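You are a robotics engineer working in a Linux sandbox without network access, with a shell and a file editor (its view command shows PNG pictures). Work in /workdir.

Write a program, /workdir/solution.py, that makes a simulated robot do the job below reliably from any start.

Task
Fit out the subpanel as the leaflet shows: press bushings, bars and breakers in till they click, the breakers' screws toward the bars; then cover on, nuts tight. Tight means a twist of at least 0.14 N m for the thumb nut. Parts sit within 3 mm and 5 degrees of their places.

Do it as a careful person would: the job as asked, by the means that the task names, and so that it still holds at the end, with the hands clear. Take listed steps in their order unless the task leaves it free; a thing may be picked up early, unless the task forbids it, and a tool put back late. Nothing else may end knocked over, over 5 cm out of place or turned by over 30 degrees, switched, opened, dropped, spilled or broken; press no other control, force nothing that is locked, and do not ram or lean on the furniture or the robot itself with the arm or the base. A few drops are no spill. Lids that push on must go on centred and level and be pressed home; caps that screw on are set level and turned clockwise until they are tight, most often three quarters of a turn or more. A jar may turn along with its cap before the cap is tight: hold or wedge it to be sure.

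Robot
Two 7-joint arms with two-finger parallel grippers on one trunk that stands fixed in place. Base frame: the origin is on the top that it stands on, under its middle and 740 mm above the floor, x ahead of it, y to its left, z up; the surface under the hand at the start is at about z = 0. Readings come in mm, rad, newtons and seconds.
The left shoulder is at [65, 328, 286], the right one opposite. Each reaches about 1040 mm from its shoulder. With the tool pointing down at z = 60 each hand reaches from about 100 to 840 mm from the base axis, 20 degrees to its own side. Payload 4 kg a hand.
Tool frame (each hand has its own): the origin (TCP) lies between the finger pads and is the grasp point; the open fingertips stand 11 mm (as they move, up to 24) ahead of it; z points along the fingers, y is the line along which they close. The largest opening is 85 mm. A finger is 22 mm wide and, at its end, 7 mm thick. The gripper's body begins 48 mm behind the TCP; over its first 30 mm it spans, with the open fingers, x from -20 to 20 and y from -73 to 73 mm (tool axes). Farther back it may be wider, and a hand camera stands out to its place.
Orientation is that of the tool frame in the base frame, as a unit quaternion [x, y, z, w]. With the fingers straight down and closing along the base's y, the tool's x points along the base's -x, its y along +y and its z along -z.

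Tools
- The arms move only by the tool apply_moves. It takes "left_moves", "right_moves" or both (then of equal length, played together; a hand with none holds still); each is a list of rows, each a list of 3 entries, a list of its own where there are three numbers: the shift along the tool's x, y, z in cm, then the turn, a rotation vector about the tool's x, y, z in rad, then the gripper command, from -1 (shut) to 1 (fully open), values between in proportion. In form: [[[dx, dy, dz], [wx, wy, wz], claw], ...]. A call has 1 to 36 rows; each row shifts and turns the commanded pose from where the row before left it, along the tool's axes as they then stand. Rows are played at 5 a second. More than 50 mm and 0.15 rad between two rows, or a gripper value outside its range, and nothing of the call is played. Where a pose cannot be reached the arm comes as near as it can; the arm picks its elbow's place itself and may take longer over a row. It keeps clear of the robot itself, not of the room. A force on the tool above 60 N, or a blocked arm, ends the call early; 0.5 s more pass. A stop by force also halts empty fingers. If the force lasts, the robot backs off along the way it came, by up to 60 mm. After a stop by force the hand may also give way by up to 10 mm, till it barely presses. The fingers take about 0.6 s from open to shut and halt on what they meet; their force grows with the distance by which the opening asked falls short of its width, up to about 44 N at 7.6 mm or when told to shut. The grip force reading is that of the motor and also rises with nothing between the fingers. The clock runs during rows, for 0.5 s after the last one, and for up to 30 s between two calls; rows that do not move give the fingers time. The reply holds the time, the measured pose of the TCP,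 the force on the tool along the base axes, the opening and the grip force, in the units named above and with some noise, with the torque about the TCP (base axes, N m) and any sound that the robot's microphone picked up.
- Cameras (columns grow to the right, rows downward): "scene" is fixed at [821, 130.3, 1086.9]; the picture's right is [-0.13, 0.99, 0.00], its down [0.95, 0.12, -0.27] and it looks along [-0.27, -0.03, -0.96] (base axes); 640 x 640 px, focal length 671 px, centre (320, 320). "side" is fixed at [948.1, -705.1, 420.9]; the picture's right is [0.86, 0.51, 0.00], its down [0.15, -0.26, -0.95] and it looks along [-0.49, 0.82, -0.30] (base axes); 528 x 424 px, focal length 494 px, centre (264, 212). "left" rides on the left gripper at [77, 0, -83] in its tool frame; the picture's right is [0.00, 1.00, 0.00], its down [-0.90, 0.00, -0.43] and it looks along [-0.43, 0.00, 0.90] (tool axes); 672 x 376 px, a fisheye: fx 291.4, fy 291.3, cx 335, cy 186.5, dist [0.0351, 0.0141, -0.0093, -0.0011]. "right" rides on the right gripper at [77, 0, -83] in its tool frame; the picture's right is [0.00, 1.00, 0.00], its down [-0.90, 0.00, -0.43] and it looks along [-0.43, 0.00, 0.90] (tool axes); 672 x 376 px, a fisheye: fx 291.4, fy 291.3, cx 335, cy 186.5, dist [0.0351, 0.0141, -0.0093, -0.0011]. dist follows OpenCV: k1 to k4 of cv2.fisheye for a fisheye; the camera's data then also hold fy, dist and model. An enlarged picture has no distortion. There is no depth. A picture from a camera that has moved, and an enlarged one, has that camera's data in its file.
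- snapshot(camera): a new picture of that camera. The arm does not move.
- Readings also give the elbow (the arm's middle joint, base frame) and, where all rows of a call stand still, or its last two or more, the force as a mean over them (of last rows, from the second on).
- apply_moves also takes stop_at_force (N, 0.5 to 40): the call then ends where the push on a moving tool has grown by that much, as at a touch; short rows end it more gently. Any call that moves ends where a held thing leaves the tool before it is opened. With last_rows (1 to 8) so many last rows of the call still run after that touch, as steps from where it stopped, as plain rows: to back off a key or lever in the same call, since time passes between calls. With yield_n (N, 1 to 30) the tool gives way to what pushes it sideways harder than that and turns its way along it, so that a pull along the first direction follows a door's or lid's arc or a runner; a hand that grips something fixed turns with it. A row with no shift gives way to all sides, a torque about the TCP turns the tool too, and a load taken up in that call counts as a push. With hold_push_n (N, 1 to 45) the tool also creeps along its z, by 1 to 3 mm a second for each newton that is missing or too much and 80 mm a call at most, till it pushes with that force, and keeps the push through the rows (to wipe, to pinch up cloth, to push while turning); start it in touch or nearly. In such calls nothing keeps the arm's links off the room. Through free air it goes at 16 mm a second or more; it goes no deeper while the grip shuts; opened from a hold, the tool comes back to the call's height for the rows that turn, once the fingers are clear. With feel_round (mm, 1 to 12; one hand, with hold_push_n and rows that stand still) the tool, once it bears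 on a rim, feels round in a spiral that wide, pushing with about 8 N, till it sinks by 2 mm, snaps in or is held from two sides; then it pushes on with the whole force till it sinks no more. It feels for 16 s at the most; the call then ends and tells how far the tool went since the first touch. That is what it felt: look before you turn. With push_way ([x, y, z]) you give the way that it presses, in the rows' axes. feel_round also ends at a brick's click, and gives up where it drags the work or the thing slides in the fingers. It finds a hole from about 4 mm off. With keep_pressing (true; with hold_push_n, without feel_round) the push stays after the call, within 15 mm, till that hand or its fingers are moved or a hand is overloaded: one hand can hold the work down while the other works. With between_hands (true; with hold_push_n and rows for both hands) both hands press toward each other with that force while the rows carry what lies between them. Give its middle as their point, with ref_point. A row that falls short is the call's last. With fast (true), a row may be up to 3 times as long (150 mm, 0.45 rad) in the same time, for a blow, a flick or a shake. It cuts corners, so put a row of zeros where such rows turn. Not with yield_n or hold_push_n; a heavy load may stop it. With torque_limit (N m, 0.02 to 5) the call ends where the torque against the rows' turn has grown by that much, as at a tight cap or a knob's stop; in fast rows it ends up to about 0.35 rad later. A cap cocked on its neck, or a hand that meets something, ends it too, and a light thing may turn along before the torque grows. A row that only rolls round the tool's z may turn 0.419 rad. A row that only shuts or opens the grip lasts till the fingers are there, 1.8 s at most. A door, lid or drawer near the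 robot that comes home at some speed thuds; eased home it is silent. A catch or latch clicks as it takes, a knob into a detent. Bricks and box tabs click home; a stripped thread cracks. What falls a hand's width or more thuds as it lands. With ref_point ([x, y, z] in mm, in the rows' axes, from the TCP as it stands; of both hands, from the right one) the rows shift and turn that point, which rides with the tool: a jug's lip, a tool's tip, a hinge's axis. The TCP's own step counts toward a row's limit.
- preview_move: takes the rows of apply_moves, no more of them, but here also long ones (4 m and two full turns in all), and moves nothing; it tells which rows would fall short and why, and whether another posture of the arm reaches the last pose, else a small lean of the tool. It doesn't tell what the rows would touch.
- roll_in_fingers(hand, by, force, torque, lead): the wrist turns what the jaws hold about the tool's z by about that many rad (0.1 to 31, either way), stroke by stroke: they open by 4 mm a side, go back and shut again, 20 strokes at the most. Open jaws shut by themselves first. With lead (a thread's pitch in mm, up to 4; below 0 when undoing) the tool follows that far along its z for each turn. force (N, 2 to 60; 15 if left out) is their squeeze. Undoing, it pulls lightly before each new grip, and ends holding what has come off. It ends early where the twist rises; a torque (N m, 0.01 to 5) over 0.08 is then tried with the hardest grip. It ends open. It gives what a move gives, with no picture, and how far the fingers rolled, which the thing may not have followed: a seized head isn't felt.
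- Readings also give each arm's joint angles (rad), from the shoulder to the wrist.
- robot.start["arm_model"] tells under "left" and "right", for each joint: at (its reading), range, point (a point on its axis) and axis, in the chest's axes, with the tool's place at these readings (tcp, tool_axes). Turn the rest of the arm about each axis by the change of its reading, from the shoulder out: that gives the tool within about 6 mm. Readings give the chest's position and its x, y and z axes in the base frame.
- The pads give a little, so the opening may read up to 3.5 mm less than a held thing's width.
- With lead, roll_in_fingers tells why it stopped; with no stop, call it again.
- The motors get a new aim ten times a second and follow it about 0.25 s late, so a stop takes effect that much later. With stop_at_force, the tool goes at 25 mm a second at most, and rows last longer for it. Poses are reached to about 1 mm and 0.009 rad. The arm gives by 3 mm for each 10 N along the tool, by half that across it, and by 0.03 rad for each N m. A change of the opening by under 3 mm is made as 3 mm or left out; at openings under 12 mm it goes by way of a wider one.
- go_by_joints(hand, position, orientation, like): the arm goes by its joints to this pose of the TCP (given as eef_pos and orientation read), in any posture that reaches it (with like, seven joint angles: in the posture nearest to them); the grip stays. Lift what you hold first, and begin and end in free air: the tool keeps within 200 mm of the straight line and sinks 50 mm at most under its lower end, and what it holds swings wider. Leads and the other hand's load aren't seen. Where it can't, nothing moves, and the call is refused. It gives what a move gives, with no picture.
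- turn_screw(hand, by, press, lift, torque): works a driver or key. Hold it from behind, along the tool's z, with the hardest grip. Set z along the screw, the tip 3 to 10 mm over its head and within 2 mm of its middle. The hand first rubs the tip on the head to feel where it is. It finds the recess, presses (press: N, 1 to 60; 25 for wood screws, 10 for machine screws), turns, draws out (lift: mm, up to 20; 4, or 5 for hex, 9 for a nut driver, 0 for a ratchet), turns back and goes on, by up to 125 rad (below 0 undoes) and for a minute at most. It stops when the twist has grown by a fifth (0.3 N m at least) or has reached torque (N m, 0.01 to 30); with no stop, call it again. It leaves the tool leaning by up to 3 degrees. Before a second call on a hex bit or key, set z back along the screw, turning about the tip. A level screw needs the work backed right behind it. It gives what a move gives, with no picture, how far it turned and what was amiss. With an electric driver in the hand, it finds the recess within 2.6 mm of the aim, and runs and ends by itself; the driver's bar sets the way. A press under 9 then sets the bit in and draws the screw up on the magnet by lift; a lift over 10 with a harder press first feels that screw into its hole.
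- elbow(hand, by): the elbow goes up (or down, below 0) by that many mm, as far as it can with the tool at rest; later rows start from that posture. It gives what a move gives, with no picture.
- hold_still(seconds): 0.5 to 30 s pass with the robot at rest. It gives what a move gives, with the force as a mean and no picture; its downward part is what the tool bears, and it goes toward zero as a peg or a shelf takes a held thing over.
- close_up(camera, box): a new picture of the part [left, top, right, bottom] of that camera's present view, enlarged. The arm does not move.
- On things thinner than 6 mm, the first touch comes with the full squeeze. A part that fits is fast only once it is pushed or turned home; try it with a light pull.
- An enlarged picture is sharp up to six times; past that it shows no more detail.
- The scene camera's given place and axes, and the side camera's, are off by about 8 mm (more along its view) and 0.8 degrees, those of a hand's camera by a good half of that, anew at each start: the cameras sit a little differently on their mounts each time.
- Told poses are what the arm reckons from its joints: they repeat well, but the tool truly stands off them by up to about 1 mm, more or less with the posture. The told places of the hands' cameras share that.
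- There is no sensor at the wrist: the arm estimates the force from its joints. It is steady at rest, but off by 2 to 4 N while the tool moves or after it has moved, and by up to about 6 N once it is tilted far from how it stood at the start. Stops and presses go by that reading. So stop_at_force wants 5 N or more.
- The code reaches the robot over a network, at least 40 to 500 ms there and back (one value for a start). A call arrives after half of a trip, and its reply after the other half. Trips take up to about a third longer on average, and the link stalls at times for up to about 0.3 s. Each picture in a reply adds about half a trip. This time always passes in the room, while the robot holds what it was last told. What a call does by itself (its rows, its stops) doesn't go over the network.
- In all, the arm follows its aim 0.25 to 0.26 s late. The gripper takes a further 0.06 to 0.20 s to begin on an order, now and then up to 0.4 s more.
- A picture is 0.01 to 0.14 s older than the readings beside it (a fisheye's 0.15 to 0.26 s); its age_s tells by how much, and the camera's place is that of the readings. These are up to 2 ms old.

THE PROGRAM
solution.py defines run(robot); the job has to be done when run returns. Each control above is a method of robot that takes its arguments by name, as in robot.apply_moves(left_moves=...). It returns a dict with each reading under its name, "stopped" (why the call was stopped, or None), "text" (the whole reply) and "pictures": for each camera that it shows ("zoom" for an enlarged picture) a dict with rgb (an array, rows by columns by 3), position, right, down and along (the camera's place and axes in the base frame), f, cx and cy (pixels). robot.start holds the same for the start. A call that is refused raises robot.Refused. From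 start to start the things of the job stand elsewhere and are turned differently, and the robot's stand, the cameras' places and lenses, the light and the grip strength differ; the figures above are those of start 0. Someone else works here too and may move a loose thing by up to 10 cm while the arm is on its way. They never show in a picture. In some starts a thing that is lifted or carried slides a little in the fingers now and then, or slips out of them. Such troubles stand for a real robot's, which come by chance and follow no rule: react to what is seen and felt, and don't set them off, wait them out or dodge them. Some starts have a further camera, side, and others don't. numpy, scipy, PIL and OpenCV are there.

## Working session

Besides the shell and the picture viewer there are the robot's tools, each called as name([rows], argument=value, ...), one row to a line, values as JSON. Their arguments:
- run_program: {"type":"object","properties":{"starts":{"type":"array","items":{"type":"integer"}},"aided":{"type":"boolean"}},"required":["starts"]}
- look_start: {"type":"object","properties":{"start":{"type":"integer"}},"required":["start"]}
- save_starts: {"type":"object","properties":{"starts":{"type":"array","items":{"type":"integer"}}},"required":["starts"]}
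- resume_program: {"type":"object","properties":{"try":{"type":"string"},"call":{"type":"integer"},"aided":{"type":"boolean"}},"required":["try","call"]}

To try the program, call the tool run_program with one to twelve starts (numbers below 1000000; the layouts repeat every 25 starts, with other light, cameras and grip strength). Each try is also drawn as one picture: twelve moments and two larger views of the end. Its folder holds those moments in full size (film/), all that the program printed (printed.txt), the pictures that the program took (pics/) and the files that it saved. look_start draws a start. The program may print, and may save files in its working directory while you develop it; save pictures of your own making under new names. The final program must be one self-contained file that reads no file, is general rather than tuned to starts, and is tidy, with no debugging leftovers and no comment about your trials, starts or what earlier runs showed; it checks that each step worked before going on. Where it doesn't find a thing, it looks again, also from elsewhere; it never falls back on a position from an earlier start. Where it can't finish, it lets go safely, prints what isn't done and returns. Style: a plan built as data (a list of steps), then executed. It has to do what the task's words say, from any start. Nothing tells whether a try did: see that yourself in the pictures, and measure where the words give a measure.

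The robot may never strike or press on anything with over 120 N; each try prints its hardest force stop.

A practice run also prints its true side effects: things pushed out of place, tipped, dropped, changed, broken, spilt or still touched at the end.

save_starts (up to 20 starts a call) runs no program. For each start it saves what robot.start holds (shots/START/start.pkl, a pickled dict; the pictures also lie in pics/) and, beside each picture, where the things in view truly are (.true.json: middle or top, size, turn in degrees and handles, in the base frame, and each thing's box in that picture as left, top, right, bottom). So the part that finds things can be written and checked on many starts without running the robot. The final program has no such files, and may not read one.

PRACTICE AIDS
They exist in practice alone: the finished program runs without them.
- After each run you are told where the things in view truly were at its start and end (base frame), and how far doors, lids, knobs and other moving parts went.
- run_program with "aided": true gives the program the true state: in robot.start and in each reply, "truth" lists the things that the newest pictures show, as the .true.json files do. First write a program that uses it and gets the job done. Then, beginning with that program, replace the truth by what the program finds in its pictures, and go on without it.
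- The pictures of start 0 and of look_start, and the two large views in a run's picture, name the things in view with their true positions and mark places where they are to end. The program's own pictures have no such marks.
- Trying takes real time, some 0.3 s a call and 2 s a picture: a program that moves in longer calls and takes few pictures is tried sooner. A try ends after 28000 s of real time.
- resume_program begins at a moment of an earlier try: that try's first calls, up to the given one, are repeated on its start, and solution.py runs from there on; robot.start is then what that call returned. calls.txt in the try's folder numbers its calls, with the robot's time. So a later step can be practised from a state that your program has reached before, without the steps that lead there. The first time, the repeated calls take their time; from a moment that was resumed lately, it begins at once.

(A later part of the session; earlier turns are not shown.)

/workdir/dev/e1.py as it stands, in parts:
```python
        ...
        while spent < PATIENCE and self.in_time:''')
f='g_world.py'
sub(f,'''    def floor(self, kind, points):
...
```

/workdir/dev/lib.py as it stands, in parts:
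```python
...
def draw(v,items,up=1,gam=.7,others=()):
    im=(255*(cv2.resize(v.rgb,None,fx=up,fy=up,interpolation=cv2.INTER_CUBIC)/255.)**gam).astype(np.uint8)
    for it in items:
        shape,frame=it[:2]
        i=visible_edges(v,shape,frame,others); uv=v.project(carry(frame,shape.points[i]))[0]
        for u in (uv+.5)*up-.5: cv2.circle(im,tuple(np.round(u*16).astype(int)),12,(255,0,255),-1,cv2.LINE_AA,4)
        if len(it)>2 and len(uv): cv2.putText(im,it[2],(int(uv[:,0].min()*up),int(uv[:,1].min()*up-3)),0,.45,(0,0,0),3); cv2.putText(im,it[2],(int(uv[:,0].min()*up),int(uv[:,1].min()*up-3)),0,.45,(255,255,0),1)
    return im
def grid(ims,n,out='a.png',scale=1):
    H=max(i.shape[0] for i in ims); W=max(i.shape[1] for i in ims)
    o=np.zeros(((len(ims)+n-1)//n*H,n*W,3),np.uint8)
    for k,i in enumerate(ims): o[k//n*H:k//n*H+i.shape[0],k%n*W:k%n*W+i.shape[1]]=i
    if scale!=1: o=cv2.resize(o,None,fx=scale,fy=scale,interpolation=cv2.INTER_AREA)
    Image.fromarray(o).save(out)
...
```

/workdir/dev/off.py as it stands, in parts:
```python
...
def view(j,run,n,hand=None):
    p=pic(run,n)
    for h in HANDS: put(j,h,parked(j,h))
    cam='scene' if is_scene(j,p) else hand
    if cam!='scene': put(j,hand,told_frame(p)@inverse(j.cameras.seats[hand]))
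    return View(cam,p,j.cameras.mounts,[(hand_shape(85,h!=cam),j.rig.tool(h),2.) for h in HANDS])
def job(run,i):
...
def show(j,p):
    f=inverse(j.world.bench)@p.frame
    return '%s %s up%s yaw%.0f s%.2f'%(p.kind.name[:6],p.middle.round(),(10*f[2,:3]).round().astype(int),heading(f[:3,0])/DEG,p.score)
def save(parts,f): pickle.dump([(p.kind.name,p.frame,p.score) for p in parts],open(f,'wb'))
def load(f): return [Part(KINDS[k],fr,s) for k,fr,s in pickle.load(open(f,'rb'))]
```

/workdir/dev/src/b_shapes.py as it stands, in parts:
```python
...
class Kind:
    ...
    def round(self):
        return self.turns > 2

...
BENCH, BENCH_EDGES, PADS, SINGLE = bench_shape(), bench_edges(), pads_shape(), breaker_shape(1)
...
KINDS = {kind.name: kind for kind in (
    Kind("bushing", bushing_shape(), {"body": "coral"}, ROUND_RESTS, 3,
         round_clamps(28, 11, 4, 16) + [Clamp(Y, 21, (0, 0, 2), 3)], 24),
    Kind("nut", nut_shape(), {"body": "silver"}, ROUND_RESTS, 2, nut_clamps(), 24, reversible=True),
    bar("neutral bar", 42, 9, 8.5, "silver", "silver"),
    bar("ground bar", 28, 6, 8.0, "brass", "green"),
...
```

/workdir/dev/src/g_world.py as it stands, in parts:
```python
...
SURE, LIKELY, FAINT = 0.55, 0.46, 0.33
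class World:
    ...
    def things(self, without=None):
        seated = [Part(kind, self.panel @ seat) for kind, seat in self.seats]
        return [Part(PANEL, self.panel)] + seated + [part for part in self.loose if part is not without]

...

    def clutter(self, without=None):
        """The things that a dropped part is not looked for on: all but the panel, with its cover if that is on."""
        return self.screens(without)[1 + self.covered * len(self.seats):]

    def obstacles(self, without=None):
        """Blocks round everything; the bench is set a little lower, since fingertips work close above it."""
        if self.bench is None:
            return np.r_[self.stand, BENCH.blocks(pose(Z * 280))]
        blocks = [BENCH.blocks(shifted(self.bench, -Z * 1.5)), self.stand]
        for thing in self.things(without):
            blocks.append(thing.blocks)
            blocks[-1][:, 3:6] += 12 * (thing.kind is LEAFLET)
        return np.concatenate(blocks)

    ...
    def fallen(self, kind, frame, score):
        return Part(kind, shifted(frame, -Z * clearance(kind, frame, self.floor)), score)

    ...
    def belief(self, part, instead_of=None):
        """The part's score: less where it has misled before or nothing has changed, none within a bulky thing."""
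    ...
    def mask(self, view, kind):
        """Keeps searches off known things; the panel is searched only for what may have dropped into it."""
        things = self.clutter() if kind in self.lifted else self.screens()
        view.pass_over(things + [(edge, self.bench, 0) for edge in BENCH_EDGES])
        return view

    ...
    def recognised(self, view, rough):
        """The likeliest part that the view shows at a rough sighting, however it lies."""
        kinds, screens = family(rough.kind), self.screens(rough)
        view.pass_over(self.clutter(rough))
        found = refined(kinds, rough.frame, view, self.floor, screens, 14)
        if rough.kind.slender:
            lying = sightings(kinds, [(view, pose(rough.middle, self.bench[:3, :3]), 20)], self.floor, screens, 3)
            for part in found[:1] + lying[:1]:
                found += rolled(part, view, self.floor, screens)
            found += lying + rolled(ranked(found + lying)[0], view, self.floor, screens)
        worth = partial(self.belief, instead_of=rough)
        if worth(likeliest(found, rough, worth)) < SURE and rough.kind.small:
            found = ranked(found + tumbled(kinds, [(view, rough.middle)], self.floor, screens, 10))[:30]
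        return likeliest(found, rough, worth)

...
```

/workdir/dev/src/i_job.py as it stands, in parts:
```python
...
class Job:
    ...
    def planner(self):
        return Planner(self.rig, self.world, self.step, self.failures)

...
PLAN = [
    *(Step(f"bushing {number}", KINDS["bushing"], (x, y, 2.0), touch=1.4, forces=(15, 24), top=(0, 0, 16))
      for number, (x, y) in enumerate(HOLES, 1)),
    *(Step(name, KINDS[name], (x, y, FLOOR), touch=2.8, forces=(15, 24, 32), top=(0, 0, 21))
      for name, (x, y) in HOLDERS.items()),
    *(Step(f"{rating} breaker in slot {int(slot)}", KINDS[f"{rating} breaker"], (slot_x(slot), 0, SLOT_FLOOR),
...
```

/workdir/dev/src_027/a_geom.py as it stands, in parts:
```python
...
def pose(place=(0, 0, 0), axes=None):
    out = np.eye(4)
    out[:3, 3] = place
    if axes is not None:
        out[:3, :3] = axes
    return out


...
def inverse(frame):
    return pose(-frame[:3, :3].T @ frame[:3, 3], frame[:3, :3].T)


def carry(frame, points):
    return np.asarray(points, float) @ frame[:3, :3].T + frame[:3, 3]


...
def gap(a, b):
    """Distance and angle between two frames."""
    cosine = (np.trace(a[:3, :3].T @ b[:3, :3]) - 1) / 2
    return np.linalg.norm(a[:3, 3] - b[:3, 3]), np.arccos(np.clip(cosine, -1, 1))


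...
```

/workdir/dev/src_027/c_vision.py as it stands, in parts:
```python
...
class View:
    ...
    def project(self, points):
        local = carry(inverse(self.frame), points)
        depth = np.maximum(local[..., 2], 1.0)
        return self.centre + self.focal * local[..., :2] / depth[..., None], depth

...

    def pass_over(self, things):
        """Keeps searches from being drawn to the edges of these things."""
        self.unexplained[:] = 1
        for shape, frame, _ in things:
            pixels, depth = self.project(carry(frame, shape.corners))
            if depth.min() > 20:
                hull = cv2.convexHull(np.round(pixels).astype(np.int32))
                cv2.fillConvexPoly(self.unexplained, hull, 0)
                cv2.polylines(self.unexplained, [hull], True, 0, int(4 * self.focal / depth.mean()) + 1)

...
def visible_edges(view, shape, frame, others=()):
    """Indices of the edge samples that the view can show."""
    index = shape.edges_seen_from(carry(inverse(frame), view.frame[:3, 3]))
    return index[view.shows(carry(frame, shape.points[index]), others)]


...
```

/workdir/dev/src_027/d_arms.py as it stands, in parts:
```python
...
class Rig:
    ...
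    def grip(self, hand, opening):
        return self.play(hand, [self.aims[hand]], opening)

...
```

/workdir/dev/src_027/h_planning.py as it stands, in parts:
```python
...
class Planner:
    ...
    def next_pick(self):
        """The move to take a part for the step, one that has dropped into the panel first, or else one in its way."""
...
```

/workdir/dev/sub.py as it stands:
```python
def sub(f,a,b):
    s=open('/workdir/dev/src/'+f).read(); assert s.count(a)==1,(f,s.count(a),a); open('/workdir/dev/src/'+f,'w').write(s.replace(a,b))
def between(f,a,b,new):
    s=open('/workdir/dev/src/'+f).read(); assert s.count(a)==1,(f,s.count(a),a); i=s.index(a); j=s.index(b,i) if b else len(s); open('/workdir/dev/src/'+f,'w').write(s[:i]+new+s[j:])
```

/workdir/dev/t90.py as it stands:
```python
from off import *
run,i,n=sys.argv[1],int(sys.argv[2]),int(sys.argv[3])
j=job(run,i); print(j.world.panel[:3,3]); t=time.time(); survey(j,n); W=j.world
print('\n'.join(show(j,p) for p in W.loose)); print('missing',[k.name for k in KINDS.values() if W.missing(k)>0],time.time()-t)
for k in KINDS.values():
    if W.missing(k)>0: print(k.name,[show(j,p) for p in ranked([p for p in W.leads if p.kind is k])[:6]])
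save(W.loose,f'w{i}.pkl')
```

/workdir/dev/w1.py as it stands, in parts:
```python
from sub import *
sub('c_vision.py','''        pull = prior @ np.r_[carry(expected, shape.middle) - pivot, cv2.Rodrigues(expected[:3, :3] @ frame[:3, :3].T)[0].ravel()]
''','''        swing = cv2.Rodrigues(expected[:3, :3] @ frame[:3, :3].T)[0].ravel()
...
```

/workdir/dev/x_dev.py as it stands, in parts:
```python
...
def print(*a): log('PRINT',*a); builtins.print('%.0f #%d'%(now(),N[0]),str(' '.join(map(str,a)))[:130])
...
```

```bash
cd /workdir/dev; export OMP_NUM_THREADS=1; cp w116.pkl w116_old.pkl; (python t90.py 027_start117 117 43 > o117.txt 2>&1 &  python t90.py 027_start116 116 43 > o116.txt 2>&1; wait); cat o117.txt o116.txt; python - <<'EOF'
import json,glob
for i in (116,117):
    d=json.load(open(glob.glob(f'/workdir/shots/{i}/**/*scene*.true.json',recursive=True)[0]))
    t=d if isinstance(d,list) else d.get('things',d)
    print(i,[x for x in (t if isinstance(t,list) else t.items()) if 'leaf' in str(x)])
EOF
```

```text
[414.7  11.1  14.4]
cover [ 250. -181.   36.] up[ 0  0 10] yaw90 s0.84
tray [634. 417.  13.] up[ 0  0 10] yaw-0 s0.68
60 A b [599. 258.  47.] up[ 0  0 10] yaw-0 s0.76
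15 A b [723. 193.  26.] up[10  0  0] yaw138 s0.75
15 A b [631. 114.  47.] up[ 0  0 10] yaw-0 s0.68
15 A b [515. 177.  26.] up[10  0  0] yaw69 s0.64
neutra [704. 116.  21.] up[ 0 10 -1] yaw-85 s0.64
ground [778.  74.  21.] up[ 0 10 -1] yaw-2 s0.69
bushin [540. -88.  22.] up[ 0  0 10] yaw-1 s0.72
bushin [ 442. -222.   22.] up[ 0  0 10] yaw-3 s0.71
bushin [619. -19.  22.] up[ 0  0 10] yaw-3 s0.64
nut [ 495. -157.   19.] up[ 0  0 10] yaw-0 s0.75
nut [ 450. -139.   19.] up[ 0  0 10] yaw3 s0.72
leafle [236. 168. 134.] up[0 8 5] yaw1 s0.33
missing ['30 A breaker', '20 A breaker'] 38.70822310447693
30 A breaker ['30 A b [592.  75.  47.] up[ 0  0 10] yaw0 s0.55', '30 A b [592.  75.  47.] up[ 0  0 10] yaw0 s0.55', '30 A b [592.  75.  47.] up[ 0  0 10] yaw0 s0.47', '30 A b [592.  75.  47.] up[ 0  0 10] yaw0 s0.47', '30 A b [589.  77.  54.] up[ 0  2 10] yaw-180 s0.38', '30 A b [414. 243.  25.] up[9 0 4] yaw-98 s0.38']
20 A breaker ['20 A b [679. 281.  20.] up[ 9  0 -3] yaw-0 s0.49', '20 A b [414. 243.  25.] up[9 0 4] yaw-98 s0.38', '20 A b [414. 243.  25.] up[-9  0  4] yaw82 s0.38', '20 A b [416. 239.  12.] up[-10   0   0] yaw-179 s0.29', '20 A b [416. 238.  12.] up[10  0  0] yaw2 s0.28', '20 A b [680. 280.  26.] up[10  0  0] yaw153 s0.28']
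[413.3   9.7  13.9]
cover [ 249. -182.   36.] up[ 0  0 10] yaw90 s0.79
tray [635. 415.  13.] up[ 0  0 10] yaw0 s0.68
60 A b [599. 256.  47.] up[ 0  0 10] yaw-0 s0.79
15 A b [633. 162.  26.] up[10  0  0] yaw-10 s0.77
15 A b [705. 292.  12.] up[10  0  0] yaw48 s0.67
20 A b [708. 188.  47.] up[ 0  0 10] yaw-0 s0.64
30 A b [591.  72.  47.] up[ 0  0 10] yaw-0 s0.63
15 A b [534. 150.  26.] up[10  0  0] yaw79 s0.59
20 A b [518. 311.  22.] up[10 -1  2] yaw87 s0.59
neutra [676.  62.  21.] up[ 0 10 -1] yaw-178 s0.65
ground [792. 196.   7.] up[ 0 10 -1] yaw-82 s0.84
bushin [ 456. -227.   22.] up[ 0  0 10] yaw-1 s0.74
bushin [ 522. -146.   22.] up[ 0  0 10] yaw-3 s0.72
bushin [ 458. -157.   22.] up[ 0  0 10] yaw1 s0.71
nut [712.  28.  19.] up[ 0  0 10] yaw8 s0.71
nut [631. -46.  20.] up[ 0  0 10] yaw-0 s0.68
leafle [245. 189. 134.] up[0 8 5] yaw1 s0.38
missing [] 34.45608854293823
116 [{'name': 'leaflet', 'centre': [240.0, 195.0, 133.0], 'size': [420.0, 193.0, 265.0], 'yaw': 46.0, 'tilt': 0, 'foot_top_z': [0.0, 265.0], 'box': [143, 46, 413, 216]}]
117 [{'name': 'leaflet', 'centre': [233.0, 173.0, 133.0], 'size': [420.0, 193.0, 265.0], 'yaw': 43.0, 'tilt': 0, 'foot_top_z': [0.0, 265.0], 'box': [282, 15, 568, 295]}]
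```

```bash
cd /workdir/dev; export OMP_NUM_THREADS=1; cat src/h_planning.py
```

```text
# ---------------------------------------------------------------- choosing grips

LOOK_BACK, HOVER, STANDOFF, STEEPEST = 90.0, 70.0, 50.0, 48 * DEG
MEETING_PLACES = ((0, 230, -70), (0.2, 230, 30), (0.3, -240, -40), (0.6, 60, -160), (0.7, -80, -160), (2, 0, 0))
EYE, PAD = (77, 0, -83), np.array(list(product(range(-10, 11, 2), [0], range(-21, 0, 2))))


@dataclass(eq=False)
class Grip:
    """The tool's frame in the frame of the part that it holds."""
    kind: Kind
    frame: np.ndarray
    width: float
    seats: bool
    cost: float = 0.0
    measured: bool = False

    def hand(self, tool, wider=0.0):
        return hand_shape(round(min(85, self.width + wider), 1)).blocks(tool)

    def part(self, tool):
        return Part(self.kind, tool @ inverse(self.frame))

    def body(self, tool):
        return np.r_[self.hand(tool), self.part(tool).blocks]


@lru_cache(None)
def grips(kind):
    """Every way to take a part of this kind with enough of the pads, without touching it elsewhere."""
    found, solid = [], kind.shape.blocks(np.eye(4))
    for clamp, step, side, back in product(kind.clamps, range(24), (1, -1), (0, 2.5, 5)):
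        approach = turn(clamp.axis * step * 15 * DEG) @ (X if clamp.axis[2] else -Z)
        place = clamp.centre + approach * (clamp.depth - back - fingertip(clamp.width))
        frame = pose(place, np.c_[np.cross(side * clamp.axis, approach), side * clamp.axis, approach])
        cost = clamp.cost + 0.4 * back + 0.3 * min(step % 6, -step % 6) + 0.12 * abs(clamp.centre[0]) * clamp.seats
        grip = Grip(kind, frame, clamp.width, clamp.seats, cost)
        pad = carry(frame, PAD + (0, side * (clamp.width / 2 - 1.2), fingertip(clamp.width)))
        touched = (outside(pad, solid).max(2) < 0).any(0).mean()
        if back <= clamp.depth + 1 and touched > 0.05 and distances(grip.hand(frame, 2), solid, 1).min() > -0.3:
            found.append(grip)
    return found


@dataclass(eq=False)
class Move:
    """Where a hand is to go with a grip, and how wide it opens there."""
    cost: float
    hand: str
    tool: np.ndarray
    grip: Grip
    wider: float = 0.0
    part: Part = None
    taker: Grip = None

    @property
    def opening(self):
        return min(85.0, self.grip.width + self.wider)


def cheapest(options, judge, enough, limit=np.inf):
    """The best of the first `enough` feasible moves; an option is a least cost and the judge's arguments."""
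    moves = []
    for least, *arguments in sorted(options, key=lambda option: option[0]):
        if least >= limit or len(moves) == enough:
            break
        move = judge(*arguments)
        if move:
            move.cost += least
            moves.append(move)
            limit = min(limit, move.cost)
    return min(moves, key=lambda move: move.cost, default=None)


@lru_cache(None)
def takers(grip):
    """The seating grips that another hand can take while this one holds, each with its cost."""
    holding, found = grip.hand(grip.frame), []
    given = np.concatenate([holding] + [grip.hand(backed(grip.frame, back), 12) for back in (0, 25)])
    for taker in grips(grip.kind):
        if taker.seats and taker.frame[2, 2] < -0.9 and taker.frame[:3, 2] @ grip.frame[:3, 2] < 0.55:
            room = distances(given, taker.hand(taker.frame), 10).min()
            for back in (0, 25, STANDOFF):
                if room > 2.5:
                    room = min(room, distances(holding, taker.hand(backed(taker.frame, back), 14), 10).min())
            if room > 2.5:
                found.append((taker.cost + 6 * tilt_of(taker.frame) + tightness(room, 10), taker))
    return found


def tightness(room, wanted):
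    return 3 * max(0.0, 1 - room / wanted) ** 2


def hidden(points, tool, screens):
    """The share of the points that the camera on the tool cannot see."""
    return np.any([shape.hides(frame, carry(tool, EYE), points) for shape, frame, _ in screens], 0).mean()


class Planner:
    """Plans how a part gets to its seat, for the bench as it now stands.  `failures` are tool frames to avoid."""

    def __init__(self, rig, world, step, failures, without=None):
        self.rig, self.world, self.step, self.failures = rig, world, step, failures
        self.obstacles, self.seat = world.obstacles(without), world.panel @ step.seat
        self.seating, self.handing, self.setting_down, self.free_spots = (
            lru_cache(None)(method) for method in (self.seating, self.handing, self.setting_down, self.free_spots))

    def strain(self, hand, *tools):
        """The cost of the arm's postures for these frames, the first of which is where it works."""
        arm, slack, room = self.rig.arms[hand], 1.0, 30.0
        for tool in tools:
            angles = arm.posture(tool)
            if angles is None:
                return None
            slack, room = min(slack, arm.slack(angles)), min(room, arm.room(angles, self.obstacles))
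            if slack < 0.12 or room < 6:
                return None
        gaps = [gap(tools[0], tool) for tool in self.failures]
        failed = sum(distance < 15 and angle < 0.4 for distance, angle in gaps)
        return tightness(slack, 0.6) + 2 * tightness(room, 30) + 3 * failed ** 2

    def detour(self, hand, tool):
        distance, angle = gap(self.rig.tool(hand), tool)
        return 0.001 * distance + 0.15 * angle + 0.6 * (distance > 130 or angle > 0.2)

    def looking(self, place):
        """The move that shows the place to a hand's camera, or None."""
        ring, screens = place + circle(0, 0, 22, 0, 8), self.world.screens()

        def judge(hand, tool):
            strain = self.strain(hand, tool, shifted(tool, Z * 40))
            if strain is None or distances(hand_shape(85).blocks(tool), self.obstacles).min() < 30:
                return None
            return Move(strain + 3 * hidden(ring, tool, screens), hand, tool, None)

        options = []
        for hand, yaw, lean, distance in product(HANDS, range(0, 360, 30), (0, -20, 20), (240, 320)):
            tool = self.world.cameras.aim(hand, place, distance, yaw * DEG, lean * DEG)
            options.append((self.detour(hand, tool) + abs(lean) / 40 + distance / 160, hand, tool))
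        return cheapest(options, judge, 20)

    def lowering(self, hand, grip, tool, least):
        """The move that brings a held part straight down to the tool's frame and lets it go, or None."""
        for wider in (10, 6):
            stations = [grip.hand(shifted(tool, Z * up), more) for up in (0, 15, 35) for more in (0, wider)]
            room = distances(np.concatenate(stations), self.obstacles, 4).min()
            if room > (1.5 if wider > 6 else least):
                strain = self.strain(hand, tool, shifted(tool, Z * HOVER))
                return None if strain is None else Move(strain + tightness(room, 4), hand, tool, grip, wider)
        return None

    def seating(self, hand, grip):
        if not grip.seats or grip.kind is not self.step.kind or tilt_of(grip.frame) > self.step.steepest:
            return None
        tools = [self.seat @ same @ grip.frame for same in grip.kind.symmetries]
        return cheapest([(6 * tilt_of(tool) + self.detour(hand, tool), tool) for tool in tools],
                        lambda tool: self.lowering(hand, grip, tool, -2.0 if grip.measured else 0.5), 6)

    def retaking(self):
        """The move that would grip a part which lies on the seat, or None."""
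        options = [(grip.cost + 6 * tilt_of(grip.frame), hand, grip)
                   for hand, grip in product(HANDS, grips(self.step.kind))]
        return cheapest(options, self.seating, 8)

    def handing(self, hand, grip):
        """The move that offers the part to the other hand, which can then seat it; or None."""
        def judge(taker):
            seating = self.seating(OTHER[hand], taker)
            move = self.meeting(hand, grip, taker) if seating else None
            if move:
                move.cost += seating.cost - 6 * tilt_of(taker.frame)
            return move

        return cheapest(takers(grip), judge, 4) if grip.kind is self.step.kind else None

    def meeting(self, hand, grip, taker):
        """Where two hands with these grips can meet, low over the board and beside the panel."""
        across = unit(grip.frame[:3, 2] - taker.frame[:3, 2])
        down = unit(grip.frame[:3, 2] + taker.frame[:3, 2] + 1e-3 * np.cross(across, taker.frame[:3, 1]))
        down = unit(down - across * (down @ across))

        def judge(place, yaw):
            way = turn(Z * yaw) @ Y * -SIDE[hand]
            frame = pose(place, np.c_[-Z, way, np.cross(-Z, way)] @ np.c_[down, across, np.cross(down, across)].T)
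            giver, receiver = (frame @ pose(-grip.kind.shape.middle) @ each.frame for each in (grip, taker))
            if distances(np.r_[grip.body(giver), taker.hand(receiver, 14)], self.obstacles, 20).min() < 20:
                return None
            strains = (self.strain(hand, giver, backed(giver, 70)),
                       self.strain(OTHER[hand], receiver, backed(receiver, STANDOFF)))
            return None if None in strains else Move(sum(strains), hand, giver, grip, 12, taker=taker)

        options = [(cost + rise / 100 + abs(yaw), carry(self.world.bench, (x, y, 120 + rise)), yaw)
                   for rise, (cost, x, y), yaw in product((0, 50), MEETING_PLACES, (0, -0.45, 0.45))]
        return cheapest(options, judge, 3, 3.0)

    def free_spots(self, kind):
        """Places on the board with room all round and within easy reach, each with its cost."""
        spots = np.array(list(product(np.arange(-310, 311, 20), np.arange(-170, 71, 20), [0])), float)
        spots, half = carry(self.world.bench, spots), 0.75 * kind.shape.radius
        cubes = np.c_[spots + Z * 35, np.tile([half, half, 30, *self.world.bench[:3, :3].ravel()], (len(spots), 1))]
        rooms = distances(cubes, self.obstacles[len(BENCH.boxes) - len(CLEATS):], 45)
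        reaches = np.min([np.linalg.norm((spots - arm.shoulder)[:, :2], axis=1) for arm in self.rig.arms.values()], 0)
        costs = [tightness(room, 40) + max(0, abs(reach - 480) - 110) / 30 for room, reach in zip(rooms, reaches)]
        chosen = []
        for k in np.argsort(costs):
            if rooms[k] > 4 and all(np.linalg.norm(spots[k] - spot) > 70 for _, spot in chosen):
                chosen.append((costs[k], spots[k]))
        return chosen[:8]

    def setting_down(self, hand, grip, anyhow=False):
        """The move that lays the part on a free spot, or None.

        It is set upright if the grip allows; else it is laid across the arm, where a leaning hand gets at it best.
        The cover goes back onto its rails.  With `anyhow` the part may at last be let go a little high, or tilted.
        """
        kind, options = grip.kind, []
        rests = [(5 * (1 - rest[2, 2]), rest) for rest, _ in kind.rests]
        for way in (0 * Z, X, Y, -X, -Y) * anyhow:
            rest = turn(way * 40 * DEG) @ FINGERS_DOWN @ grip.frame[:3, :3].T
            rests.append((35 + np.ptp(kind.shape.corners @ rest[2]) / 4, rest))
        if kind is COVER:
            tools = [self.world.bench @ COVER_REST @ same @ grip.frame for same in kind.symmetries]
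            options = [(self.detour(hand, tool), tool) for tool in tools]
        for (least, rest), (cost, spot) in product(rests, self.free_spots(kind) if kind.small else ()):
            outward = unit((spot - self.rig.arms[hand].shoulder) * [1, 1, 0])
            for frame in turned_about(kind.shape, rest, spot + Z * 3, 30 * DEG):
                tool, lying = frame @ grip.frame, least + 2 * abs(frame[:3, 2] @ outward)
                if tilt_of(tool) < STEEPEST:
                    options.append((cost + lying + tilt_of(tool) + self.detour(hand, tool), tool))
        options += [(cost + 20, shifted(tool, Z * 12)) for cost, tool in options * anyhow]
        return cheapest(options, lambda tool: self.lowering(hand, grip, tool, 1.0), 3)

    def sequels(self, grip):
        """The ways to go on from a grip, each with its least cost."""
        if grip.kind is not self.step.kind:
            return [(0, self.setting_down)]
        tilt = tilt_of(grip.frame)
        ways = [(16 + 6 * (tilt > STEEPEST), self.setting_down), (4, self.handing)]
        return ways + [(2 * tilt, self.seating)] * bool(grip.seats and tilt <= self.step.steepest)

    def picking(self, parts, hands=HANDS):
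        """The best move to take one of the parts, or None."""
        around = {part: self.world.obstacles(part) for part in parts}
        screens = {part: self.world.screens(part) for part in parts}

        @lru_cache(None)
        def access(part, grip, same):
            """The cost of getting the fingers to the grip and how much wider they open for it; or None."""
            tool = part.frame @ part.kind.aliases[same] @ grip.frame
            if distances(grip.hand(tool, 9), around[part], 1).min() < 0.7:
                return None
            rooms = {}
            for wider in (16, 9):
                stations = [grip.hand(backed(tool, back), wider) for back in (0, 18, 45, LOOK_BACK)]
                rooms[wider] = distances(np.concatenate([grip.hand(tool), *stations]), around[part], 5).min()
            cost, wider = min((tightness(room, 5) + (wider < 16), wider) for wider, room in rooms.items())
            cost += 3 * hidden(part.corners + Z * 3, backed(tool, LOOK_BACK), screens[part])
            return (cost, wider) if rooms[wider] > 0.7 else None

        def judge(part, grip, same, hand, tool, sequel):
            way_in = access(part, grip, same)
            strain = way_in and self.strain(hand, tool, backed(tool, LOOK_BACK), shifted(tool, Z * 80))
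            after = None if strain is None else sequel(hand, grip)
            return after and Move(way_in[0] + strain + after.cost, hand, tool, grip, way_in[1], part)

        options = []
        for part in parts:
            for same, grip in product(range(len(part.kind.aliases)), grips(part.kind)):
                tool = part.frame @ part.kind.aliases[same] @ grip.frame
                if tilt_of(tool) < STEEPEST:
                    cost = grip.cost + 2 * tilt_of(tool) + 8 * max(0, 0.55 - part.score)
                    options += [(cost + least + self.detour(hand, tool), part, grip, same, hand, tool, sequel)
                                for hand, (least, sequel) in product(hands, self.sequels(grip))]
        return cheapest(options, judge, 60)

    def next_pick(self):
        """The move to take a part for the step, one that has dropped into the panel first, or else one in its way."""
        seats = [self.world.panel @ step.seat for step in PLAN if step.kind is self.step.kind and step is not self.step]
        wanted = [part for part in self.world.loose
                  if part.kind is self.step.kind and not any(part.lies_on(seat, 7) for seat in seats)]
        strays = [part for part in wanted if self.world.over_panel(part.corners).any()]
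        nearby = [part for part in self.world.loose if part.kind.clamps and part.kind.small and part not in wanted
                  and not self.world.over_panel(part.middle) and any(part.distance(other) < 25 for other in wanted)]
        return self.picking(strays) or self.picking(wanted) or self.picking(nearby)
```

```bash
cd /workdir/dev; export OMP_NUM_THREADS=1; cat > t97.py <<'EOF'
from off import *
import glob
# true leaflet middles in the panel frame
for d in sorted(glob.glob('../shots/*'),key=lambda s:int(os.path.basename(s))):
    f=glob.glob(d+'/**/*scene*.true.json',recursive=True)
    if not f: continue
    t=json.load(open(f[0])); t=t if isinstance(t,list) else t.get('things',t)
    L=[x for x in t if x['name']=='leaflet']; P=[x for x in t if 'subpanel' in x['name'] or x['name']=='panel']
    if L and P: print(os.path.basename(d),np.round(np.array(L[0]['centre'])-P[0]['centre'])[:2],P[0]['yaw'],end=' | ')
run='027_start116'; j=job(run,116); W=j.world; K=KINDS['15 A breaker']
W.loose=[p for p in load('w116.pkl') if p.kind.name in('cover','tray','nut','leaflet')]; W.seats=[(s.kind,s.seat) for s in PLAN[:11]]; W.lifted={K}
p=load('best701.pkl')[0]; W.loose.append(p); j.step=PLAN[11]; print(); print(j.step.name,show(j,p),carry(inverse(W.panel),p.middle))
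t=time.time(); m=j.planner().next_pick(); print(time.time()-t, m and (m.hand,m.tool,m.grip.width,m.opening))
EOF
python t97.py
```

```text
0 [-274.  177.] 180.0 | 2 [-12. 365.] 135.0 | 4 [-278.  226.] 180.0 | 5 [ 42. 425.] 135.0 | 11 [ 15. 410.] 135.0 | 12 [-341.  -51.] -135.0 | 14 [-283.  135.] -180.0 | 15 [-31. 373.] 135.0 | 16 [-10. 377.] 135.0 | 18 [-263.  258.] 180.0 | 19 [-17. 369.] 135.0 | 21 [ -8. 365.] 135.0 | 116 [-10. 377.] 135.0 | 117 [-17. 355.] 135.0 | 
15 A breaker in slot 8 15 A b [419. 114.  56.] up[ 3  8 -5] yaw-125 s0.64 [77.7 69.9 42.3]
0.659538984298706 ('left', array([[  0.5,  -0.8,   0.3, 401.3],
       [ -0.8,  -0.3,   0.6, 109. ],
       [ -0.4,  -0.5,  -0.8, 104.7],
       [  0. ,   0. ,   0. ,   1. ]]), 44, 53)
```

```bash
cd /workdir/dev; sed -n '/^class Shape/,$p' src/a_geom.py; sed -n 1,94p src/b_shapes.py; sed -n '/^def draw/,/^def grid/p' lib.py
```

```text
class Shape:
    """Convex solids with sample points on their edges and on their coloured faces."""

    def __init__(self, spacing=2.5):
        self.spacing = spacing
        self.solids, self.boxes, self.corners = [], [], []
        self._edges, self._patches = [], []

    def edge(self, a, b, left, right, smooth=False):
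        count = max(1, int(np.linalg.norm(b - a) / self.spacing + 0.37))
        for share in (np.arange(count) + 0.5) / count:
            self._edges.append(np.r_[a + share * (b - a), unit(b - a), left, right, smooth])

    def outline(self, ring, normal=Z):
        for a, b in zip(ring, np.roll(ring, -1, 0)):
            self.edge(a, b, normal, normal)
        return self

    def paint(self, label, low, high, normal):
        """Marks a face by four points within it."""
        low, high = np.array(low, float), np.array(high, float)
        for shares in ((0.25, 0.25, 0.25), (0.25, 0.75, 0.75), (0.75, 0.25, 0.75), (0.75, 0.75, 0.25)):
            self._patches.append((label, np.r_[low + shares * (high - low), normal]))
        return self

    def paint_box(self, label, low, high):
        for axis, (side, corner) in product(range(3), ((-1, low), (1, high))):
            flat = np.arange(3) == axis
            self.paint(label, np.where(flat, corner, low), np.where(flat, corner, high), side * flat)
        return self

    def loft(self, rings, edges=True, foot=True):
        """A convex solid through level rings, listed from the bottom up."""
        rings = np.array(rings)
        ahead = np.roll(rings, -1, 1)
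        sides = unit(np.cross((ahead - rings)[:-1], rings[1:] - rings[:-1]))
        count = rings.shape[1]
        normals = np.r_[sides.reshape(-1, 3), [-Z, Z]]
        points = np.r_[rings[:-1].reshape(-1, 3), rings[[0, -1], 0]]
        self.solids.append(np.c_[normals, (normals * points).sum(1)])
        self.corners.append(rings.reshape(-1, 3))
        self.boxes.append((rings.min((0, 1)), rings.max((0, 1))))
        if edges:
            faces = np.r_[np.tile(-Z, (1, count, 1)), sides, np.tile(Z, (1, count, 1))]
            for level, k in product(range(len(rings)), range(count)):
                if level or foot:
                    self.edge(rings[level, k], ahead[level, k], faces[level, k], faces[level + 1, k])
                if level and rings[level, k, 2] - rings[level - 1, k, 2] > self.spacing:
                    self.edge(rings[level - 1, k], rings[level, k], sides[level - 1, k - 1],
                              sides[level - 1, k], count > 4)
        return self

    def block(self, x0, x1, y0, y1, z0, z1, below=0.0, above=0.0, **options):
        levels = [(z0, below)] + [(z0 + below, 0)] * bool(below) + [(z1 - above, 0)] * bool(above)
        return self.loft([rectangle(x0, x1, y0, y1, *level) for level in levels + [(z1, above)]], **options)

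    def drum(self, x, y, radius, z0, z1, above=0.0, **options):
        levels = [(radius, z0)] + [(radius, z1 - above)] * bool(above) + [(radius - above, z1)]
        return self.loft([circle(x, y, *level) for level in levels], **options)

    def sink_top(self, by):
        """Lets edges show that lie this far below the top of the last solid."""
        self.solids[-1][-1, 3] -= by
        return self

    def stress_beyond(self, x):
        """Lets the edges that lie beyond this x, either way, count threefold."""
        self._edges += 2 * [row for row in self._edges if abs(row[0]) > x]
        return self

    def done(self):
        table = np.array(self._edges).reshape(-1, 13)
        self.points, self.tangents, self.left, self.right = (table[:, k:k + 3] for k in (0, 3, 6, 9))
        self.smooth = table[:, 12] > 0
        self.labels = np.array([label for label, _ in self._patches])
        self.patches = np.array([row for _, row in self._patches]).reshape(-1, 6)
        self.corners = np.concatenate(self.corners)
        self.centres, self.halves = np.mean(self.boxes, 1), np.ptp(self.boxes, axis=1) / 2
        self.low, self.high = self.corners.min(0), self.corners.max(0)
        self.middle, self.radius = (self.low + self.high) / 2, np.linalg.norm(self.high - self.low) / 2
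        self.grain = 1.0 if self.radius < 80 else max(1.6, self.radius / 100)
        return self

    def hides(self, frame, eye, points, margin=0.0):
        """Which of the points cannot be seen from the eye because this shape stands in the way."""
        back = inverse(frame)
        start, rays = carry(back, points), carry(back, eye) - carry(back, points)
        lengths = np.linalg.norm(rays, axis=1)
        rays /= lengths[:, None]
        hidden = np.zeros(len(start), bool)
        near = np.flatnonzero(np.linalg.norm(np.cross(self.middle - start, rays), axis=1) < self.radius + margin)
        for planes in self.solids if len(near) else ():
            room = planes[:, 3] + margin - 0.15 - start[near] @ planes[:, :3].T
            rate = rays[near] @ planes[:, :3].T + 1e-12
            enter = np.where(rate < 0, room / rate, 0).max(1)
            leave = np.where(rate > 0, room / rate, np.inf).min(1)
            hidden[near] |= (np.maximum(enter, 0) < leave) & (enter < lengths[near])
        return hidden

    def edges_seen_from(self, eye):
        sight = unit(eye - self.points)
        left, right = (self.left * sight).sum(1), (self.right * sight).sum(1)
        facing = np.where(self.smooth, left * right < 0, np.maximum(left, right) > 0.03)
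        index = np.flatnonzero(facing & (np.abs((self.tangents * sight).sum(1)) < 0.95))
        return index[~self.hides(np.eye(4), eye, self.points[index])]

    def blocks(self, frame):
        """The boxes round the solids, as rows of centre, half sizes and axes."""
        rows = np.empty((len(self.boxes), 15))
        rows[:, :3], rows[:, 3:6], rows[:, 6:] = carry(frame, self.centres), self.halves, frame[:3, :3].ravel()
        return rows


def outside(points, blocks):
    """For each block and point, how far the point lies outside the block along the block's three axes."""
    return np.abs((points - blocks[:, None, :3]) @ blocks[:, 6:].reshape(-1, 3, 3)) - blocks[:, None, 3:6]


def distances(one, other, beyond=30.0):
    """For each block of `one`, a lower bound of its distance from `other`; below zero they overlap."""
    out = np.full(len(one), float(beyond))
    radii, middle = np.sqrt((one[:, 3:6] ** 2).sum(1)) + beyond, one[:, :3].mean(0)
    other = other[outside(middle, other).max((1, 2)) < (np.sqrt(((one[:, :3] - middle) ** 2).sum(1)) + radii).max()]
    k, i = np.nonzero((np.maximum(outside(one[:, :3], other), 0) ** 2).sum(2) < radii ** 2)
    one, other = one[i], other[k]
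    a, b = one[:, 6:].reshape(-1, 3, 3), other[:, 6:].reshape(-1, 3, 3)
    rows_a, rows_b = a.transpose(0, 2, 1), b.transpose(0, 2, 1)

    def parted(axes, pairs):
        spans = np.abs(axes @ a[pairs]) @ one[pairs, 3:6, None] + np.abs(axes @ b[pairs]) @ other[pairs, 3:6, None]
        return (np.abs(axes @ (other[pairs, :3] - one[pairs, :3])[..., None]) - spans).max((1, 2), initial=-np.inf)

    found = parted(np.concatenate([rows_a, rows_b], 1), slice(None))
    close = np.flatnonzero(found < beyond)
    crossed = np.cross(rows_a[close, :, None], rows_b[close, None]).reshape(-1, 9, 3)
    found[close] = np.maximum(found[close], parted(unit(crossed + 1e-6 * rows_a[close, :1]), close))
    np.minimum.at(out, i, found)
    return out
# ---------------------------------------------------------------- the things of the job
# Panel frame: x along the row of slots, y toward the cable holes, z up from the board it stands on.

BOARD_TOP, PITCH, FLOOR, SLOT_FLOOR, RIM = 14.0, 25.4, 6.7, 12.2, 56.0
HOLES = [(x, 68.0) for x in (-75.0, -15.0, 45.0)]
STUDS = [(108.0, 82.0), (-108.0, -82.0)]
SLOTS = [("60 A", 1.5), ("20 A", 3), ("15 A", 4), ("15 A", 5), ("30 A", 6), ("20 A", 7), ("15 A", 8)]
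HOLDERS = {"neutral bar": (-30.0, -68.7), "ground bar": (70.0, -68.7)}
CLEATS = [(-138, -126, -30, 30), (126, 138, -30, 30), (-30, 30, -113, -101), (-30, 30, 101, 113),
          (-331, -323, -120, 80), (-181, -173, -120, 80)]
COVER_REST = pose((-252, -20, 12), turn(Z * np.pi / 2))


def slot_x(number):
    return (number - 4.5) * PITCH


def panel_shape():
    shape = Shape(3.0)
    for x in map(slot_x, range(1, 9)):
        shape.outline(rectangle(x - 5.2, x + 5.2, 13.8, 30.2, SLOT_FLOOR))
        shape.paint("mark", (x - 5, 14, SLOT_FLOOR), (x + 5, 30, SLOT_FLOOR), Z)
        shape.outline(rectangle(x - 9.7, x + 9.7, -8.7, 8.7, SLOT_FLOOR))
    shape.outline(rectangle(-125, 125, -100, 100, RIM)).outline(rectangle(-122, 122, -97, 97, RIM))
    for side in (1, -1):
        shape.block(*sorted((side * 122, side * 125)), -100, 100, 0, RIM, edges=False)
        shape.block(-125, 125, *sorted((side * 97, side * 100)), 0, RIM, edges=False)
    for x, y in STUDS:
        shape.block(x - 7, x + 7, y - 7, y + 7, FLOOR, RIM, foot=False).drum(x, y, 2.5, RIM, 69.5, edges=False)
    for x, y in HOLES:
        shape.outline(circle(x, y, 11, FLOOR))
    return shape.block(-107.5, 107.5, -39.3, 39.3, FLOOR, SLOT_FLOOR, edges=False).block(
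        -125, 125, -100, 100, 0, FLOOR, edges=False).done()


def add_nose(shape, poles, x=0.0, z=0.0):
    """Adds a breaker's nose and toggle; gives their half widths."""
    half, toggle = 12.7 * poles - 0.6, 12.7 * poles - 7.8
    shape.block(x - half, x + half, -21.8, 21.8, z + 43.6, z + 57.9, above=1.4)
    shape.block(x - toggle, x + toggle, 2.2, 10.6, z + 57.9, z + 65.3)
    return half, toggle


def row_shape():
    """What the cover's window shows of the breakers."""
    shape = Shape(1.5)
    for rating, slot in SLOTS:
        add_nose(shape, 2 if rating == "60 A" else 1, slot_x(slot), SLOT_FLOOR)
    return shape.done()


def breaker_shape(poles):
    shape = Shape()
    half, toggle = add_nose(shape, poles)
    shape.block(0.7 - half, half - 0.7, -35, 35, 0, 6.5, below=1.6).block(-half, half, -35.7, 35.7, 6.5, 43.6)
    for x in (np.arange(poles) - (poles - 1) / 2) * PITCH:
        shape.outline(circle(x, -29, 5.2, 44.6, 12))
        shape.outline(rectangle(x - 5.1, x + 5.1, 20, 34.7, -36.2)[:, [0, 2, 1]], -Y)
        shape.paint("metal", (x - 5, -36.2, 20), (x + 5, -36.2, 34), -Y)
        shape.paint("metal", (x - 4.5, -33.5, 44.6), (x + 4.5, -24.5, 44.6), Z)
    shape.paint_box("mark", (-toggle, 2.4, 58), (toggle, 10.8, 65.3))
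    for side in (1, -1):
        shape.paint("body", (side * half, -36, 0), (side * half, 36, 44), side * X)
        shape.paint("body", (-half, side * 12, 58), (half, side * 22, 58), Z)
    return shape.paint("body", (-half, 36, 7), (half, 36, 44), Y).done()


def bar_shape(half, screws, pitch):
    shape = Shape(2.0)
    shape.block(-half, half, -7, 7, 0, 9, below=1.2).block(2.4 - half, half - 2.4, -6.1, 6.1, 9, 20.6)
    for x in (np.arange(screws) - (screws - 1) / 2) * pitch:
        shape.outline(circle(x, 0, 3, 21, 8))
        for side in (1, -1):
            shape.outline(circle(x, 14.5, 2, side * 6.2, 6)[:, [0, 2, 1]], side * Y)
    for side in (1, -1):
        shape.paint("body", (-half, side * 6.1, 9), (half, side * 6.1, 12), side * Y)
        shape.paint("body", (-half, side * 3.5, 20.6), (half, side * 6, 20.6), Z)
    return shape.paint_box("mark", (-half, -7, 0), (half, 7, 9)).stress_beyond(half - 3).done()


def painted_round(shape, radius, z0, z1):
    for way in (X, Y, -X, -Y):
        across = 0.4 * radius * np.cross(way, Z)
        shape.paint("body", radius * way - across + z0 * Z, radius * way + across + z1 * Z, way)
    return shape


def bushing_shape():
    shape = Shape().drum(0, 0, 10.6, 0, 5.8).drum(0, 0, 14.2, 5.8, 16, above=0.6).sink_top(1.6)
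    shape.outline(circle(0, 0, 8.6, 16)).outline(circle(0, 0, 7, 14.4)).outline(circle(0, 0, 7, 0), -Z)
    shape.paint("body", (-15.4, -15.4, 16), (15.4, 15.4, 16), Z).paint("body", (-12.4, -12.4, 0), (12.4, 12.4, 0), -Z)
    return painted_round(shape, 14.3, 6, 16).done()


def draw(v,items,up=1,gam=.7,others=()):
    im=(255*(cv2.resize(v.rgb,None,fx=up,fy=up,interpolation=cv2.INTER_CUBIC)/255.)**gam).astype(np.uint8)
    for it in items:
        shape,frame=it[:2]
        i=visible_edges(v,shape,frame,others); uv=v.project(carry(frame,shape.points[i]))[0]
        for u in (uv+.5)*up-.5: cv2.circle(im,tuple(np.round(u*16).astype(int)),12,(255,0,255),-1,cv2.LINE_AA,4)
        if len(it)>2 and len(uv): cv2.putText(im,it[2],(int(uv[:,0].min()*up),int(uv[:,1].min()*up-3)),0,.45,(0,0,0),3); cv2.putText(im,it[2],(int(uv[:,0].min()*up),int(uv[:,1].min()*up-3)),0,.45,(255,255,0),1)
    return im
def grid(ims,n,out='a.png',scale=1):
```

```bash
cd /workdir/dev; export OMP_NUM_THREADS=1; cp -r src src_028a; cat > e2.py <<'EOF'
from sub import *
f='c_vision.py'
sub(f,'''    def pass_over(self, things):
        """Keeps searches from being drawn to the edges of these things."""
        self.unexplained[:] = 1
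''','''    def pass_over(self, things, outlined=()):
        """Keeps searches from being drawn to these things, and to the mere edges of the outlined ones."""
        self.unexplained[:] = 1
        for shape, frame, _ in outlined:
            index = visible_edges(self, shape, frame, [other for other in outlined if other[1] is not frame])
            dashes = shape.points[index, None] + shape.tangents[index, None] * [[-0.6], [0.6]] * shape.spacing
            for ends, depth in zip(*self.project(carry(frame, dashes))):
                cv2.polylines(self.unexplained, [np.int32(ends + 0.5)], False, 0, int(2 * self.focal / depth[0]) + 1)
''')
f='g_world.py'
between(f,'    def clutter(self, without=None):','    def obstacles(','''    def pass_over_known(self, view, without=None):
        """Masks the loose things; a dropped part may lie on the panel and its parts, so only their edges are masked."""
        screens, fixed = self.screens(without), 1 + len(self.seats)
        view.pass_over(screens[fixed:] + [(edge, self.bench, 0) for edge in BENCH_EDGES] * (without is None),
                       screens[:fixed])

''')
sub(f,'''        things = self.clutter() if kind in self.lifted else self.screens()
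        view.pass_over(things + [(edge, self.bench, 0) for edge in BENCH_EDGES])
''','''        if kind in self.lifted:
            self.pass_over_known(view)
        else:
            view.pass_over(self.screens() + [(edge, self.bench, 0) for edge in BENCH_EDGES])
''')
sub(f,'view.pass_over(self.clutter(rough))','self.pass_over_known(view, rough)')
EOF
python e2.py; cat > t98.py <<'EOF'
from off import *
import lib
run='027_start116'; j=job(run,116); W=j.world; K=KINDS['15 A breaker']
W.loose=[p for p in load('w116.pkl') if p.kind.name in('cover','tray','nut','leaflet')]; W.seats=[(s.kind,s.seat) for s in PLAN[:11]]; W.lifted={K}
true=load('best701.pkl')[0]; ims=[]
for n,h in eval(sys.argv[2]):
    v=view(j,run,n,h); t=time.time()
    for off in ((8,-5,0),(-10,10,0)):
        lead=W.fallen(K,pose(true.middle+off,W.bench[:3,:3])@pose(-K.shape.middle),FAINT)
        p=W.recognised(v,lead)
        print(n,h,'%.0fs'%(time.time()-t),lead.middle,show(j,p),'b%.2f'%W.belief(p),'gap',np.round(gap(p.frame,true.frame),2),flush=True)
    im=draw(v,[(K.shape,p.frame,'%d %.2f'%(n,p.score))],gam=.5); im[v.unexplained==0]//=2
    ims.append(cv2.resize(im,(450,450)))
grid(ims,2,sys.argv[1])
EOF
(python t98.py a.png "[(701,'right'),(702,'right')]" > oa.txt 2>&1 & python t98.py b.png "[(748,'left'),(752,'left')]" > ob.txt 2>&1; wait); cat oa.txt ob.txt; python -c "
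from PIL import Image
a,b=Image.open('a.png'),Image.open('b.png'); c=Image.new('RGB',(a.width,a.height+b.height)); c.paste(a,(0,0)); c.paste(b,(0,a.height)); c.save('c.png')"
```

```text
701 right 5s [427.4 109.1  58.8] 30 A b [462.  58.  57.] up[  1   3 -10] yaw179 s0.39 b0.00 gap [76.9  1.1]
701 right 9s [409.4 124.1  53.3] 15 A b [461.  89.  65.] up[ 1 10 -2] yaw-176 s0.41 b0.41 gap [68.  1.]
702 right 4s [427.4 109.1  58.8] 15 A b [396.  63.  80.] up[ 6 -1 -8] yaw89 s0.36 b0.36 gap [83.9  2.2]
702 right 8s [409.4 124.1  53.3] 15 A b [463. 105.  63.] up[ 0 10 -1] yaw153 s0.37 b0.37 gap [57.7  1.6]
748 left 5s [427.4 109.1  58.8] 15 A b [430. 103.  58.] up[ 1 -6 -8] yaw29 s0.42 b0.42 gap [30.2  3.1]
748 left 11s [409.4 124.1  53.3] 15 A b [428. 119.  56.] up[ 4 -7 -6] yaw10 s0.50 b0.50 gap [25.8  3.1]
752 left 3s [427.4 109.1  58.8] 15 A b [393. 122.  96.] up[-5  9 -2] yaw-85 s0.42 b0.42 gap [44.9  1.1]
752 left 7s [409.4 124.1  53.3] 15 A b [422. 109.  58.] up[ 3  8 -6] yaw-125 s0.58 b0.58 gap [6.3 0. ]
```

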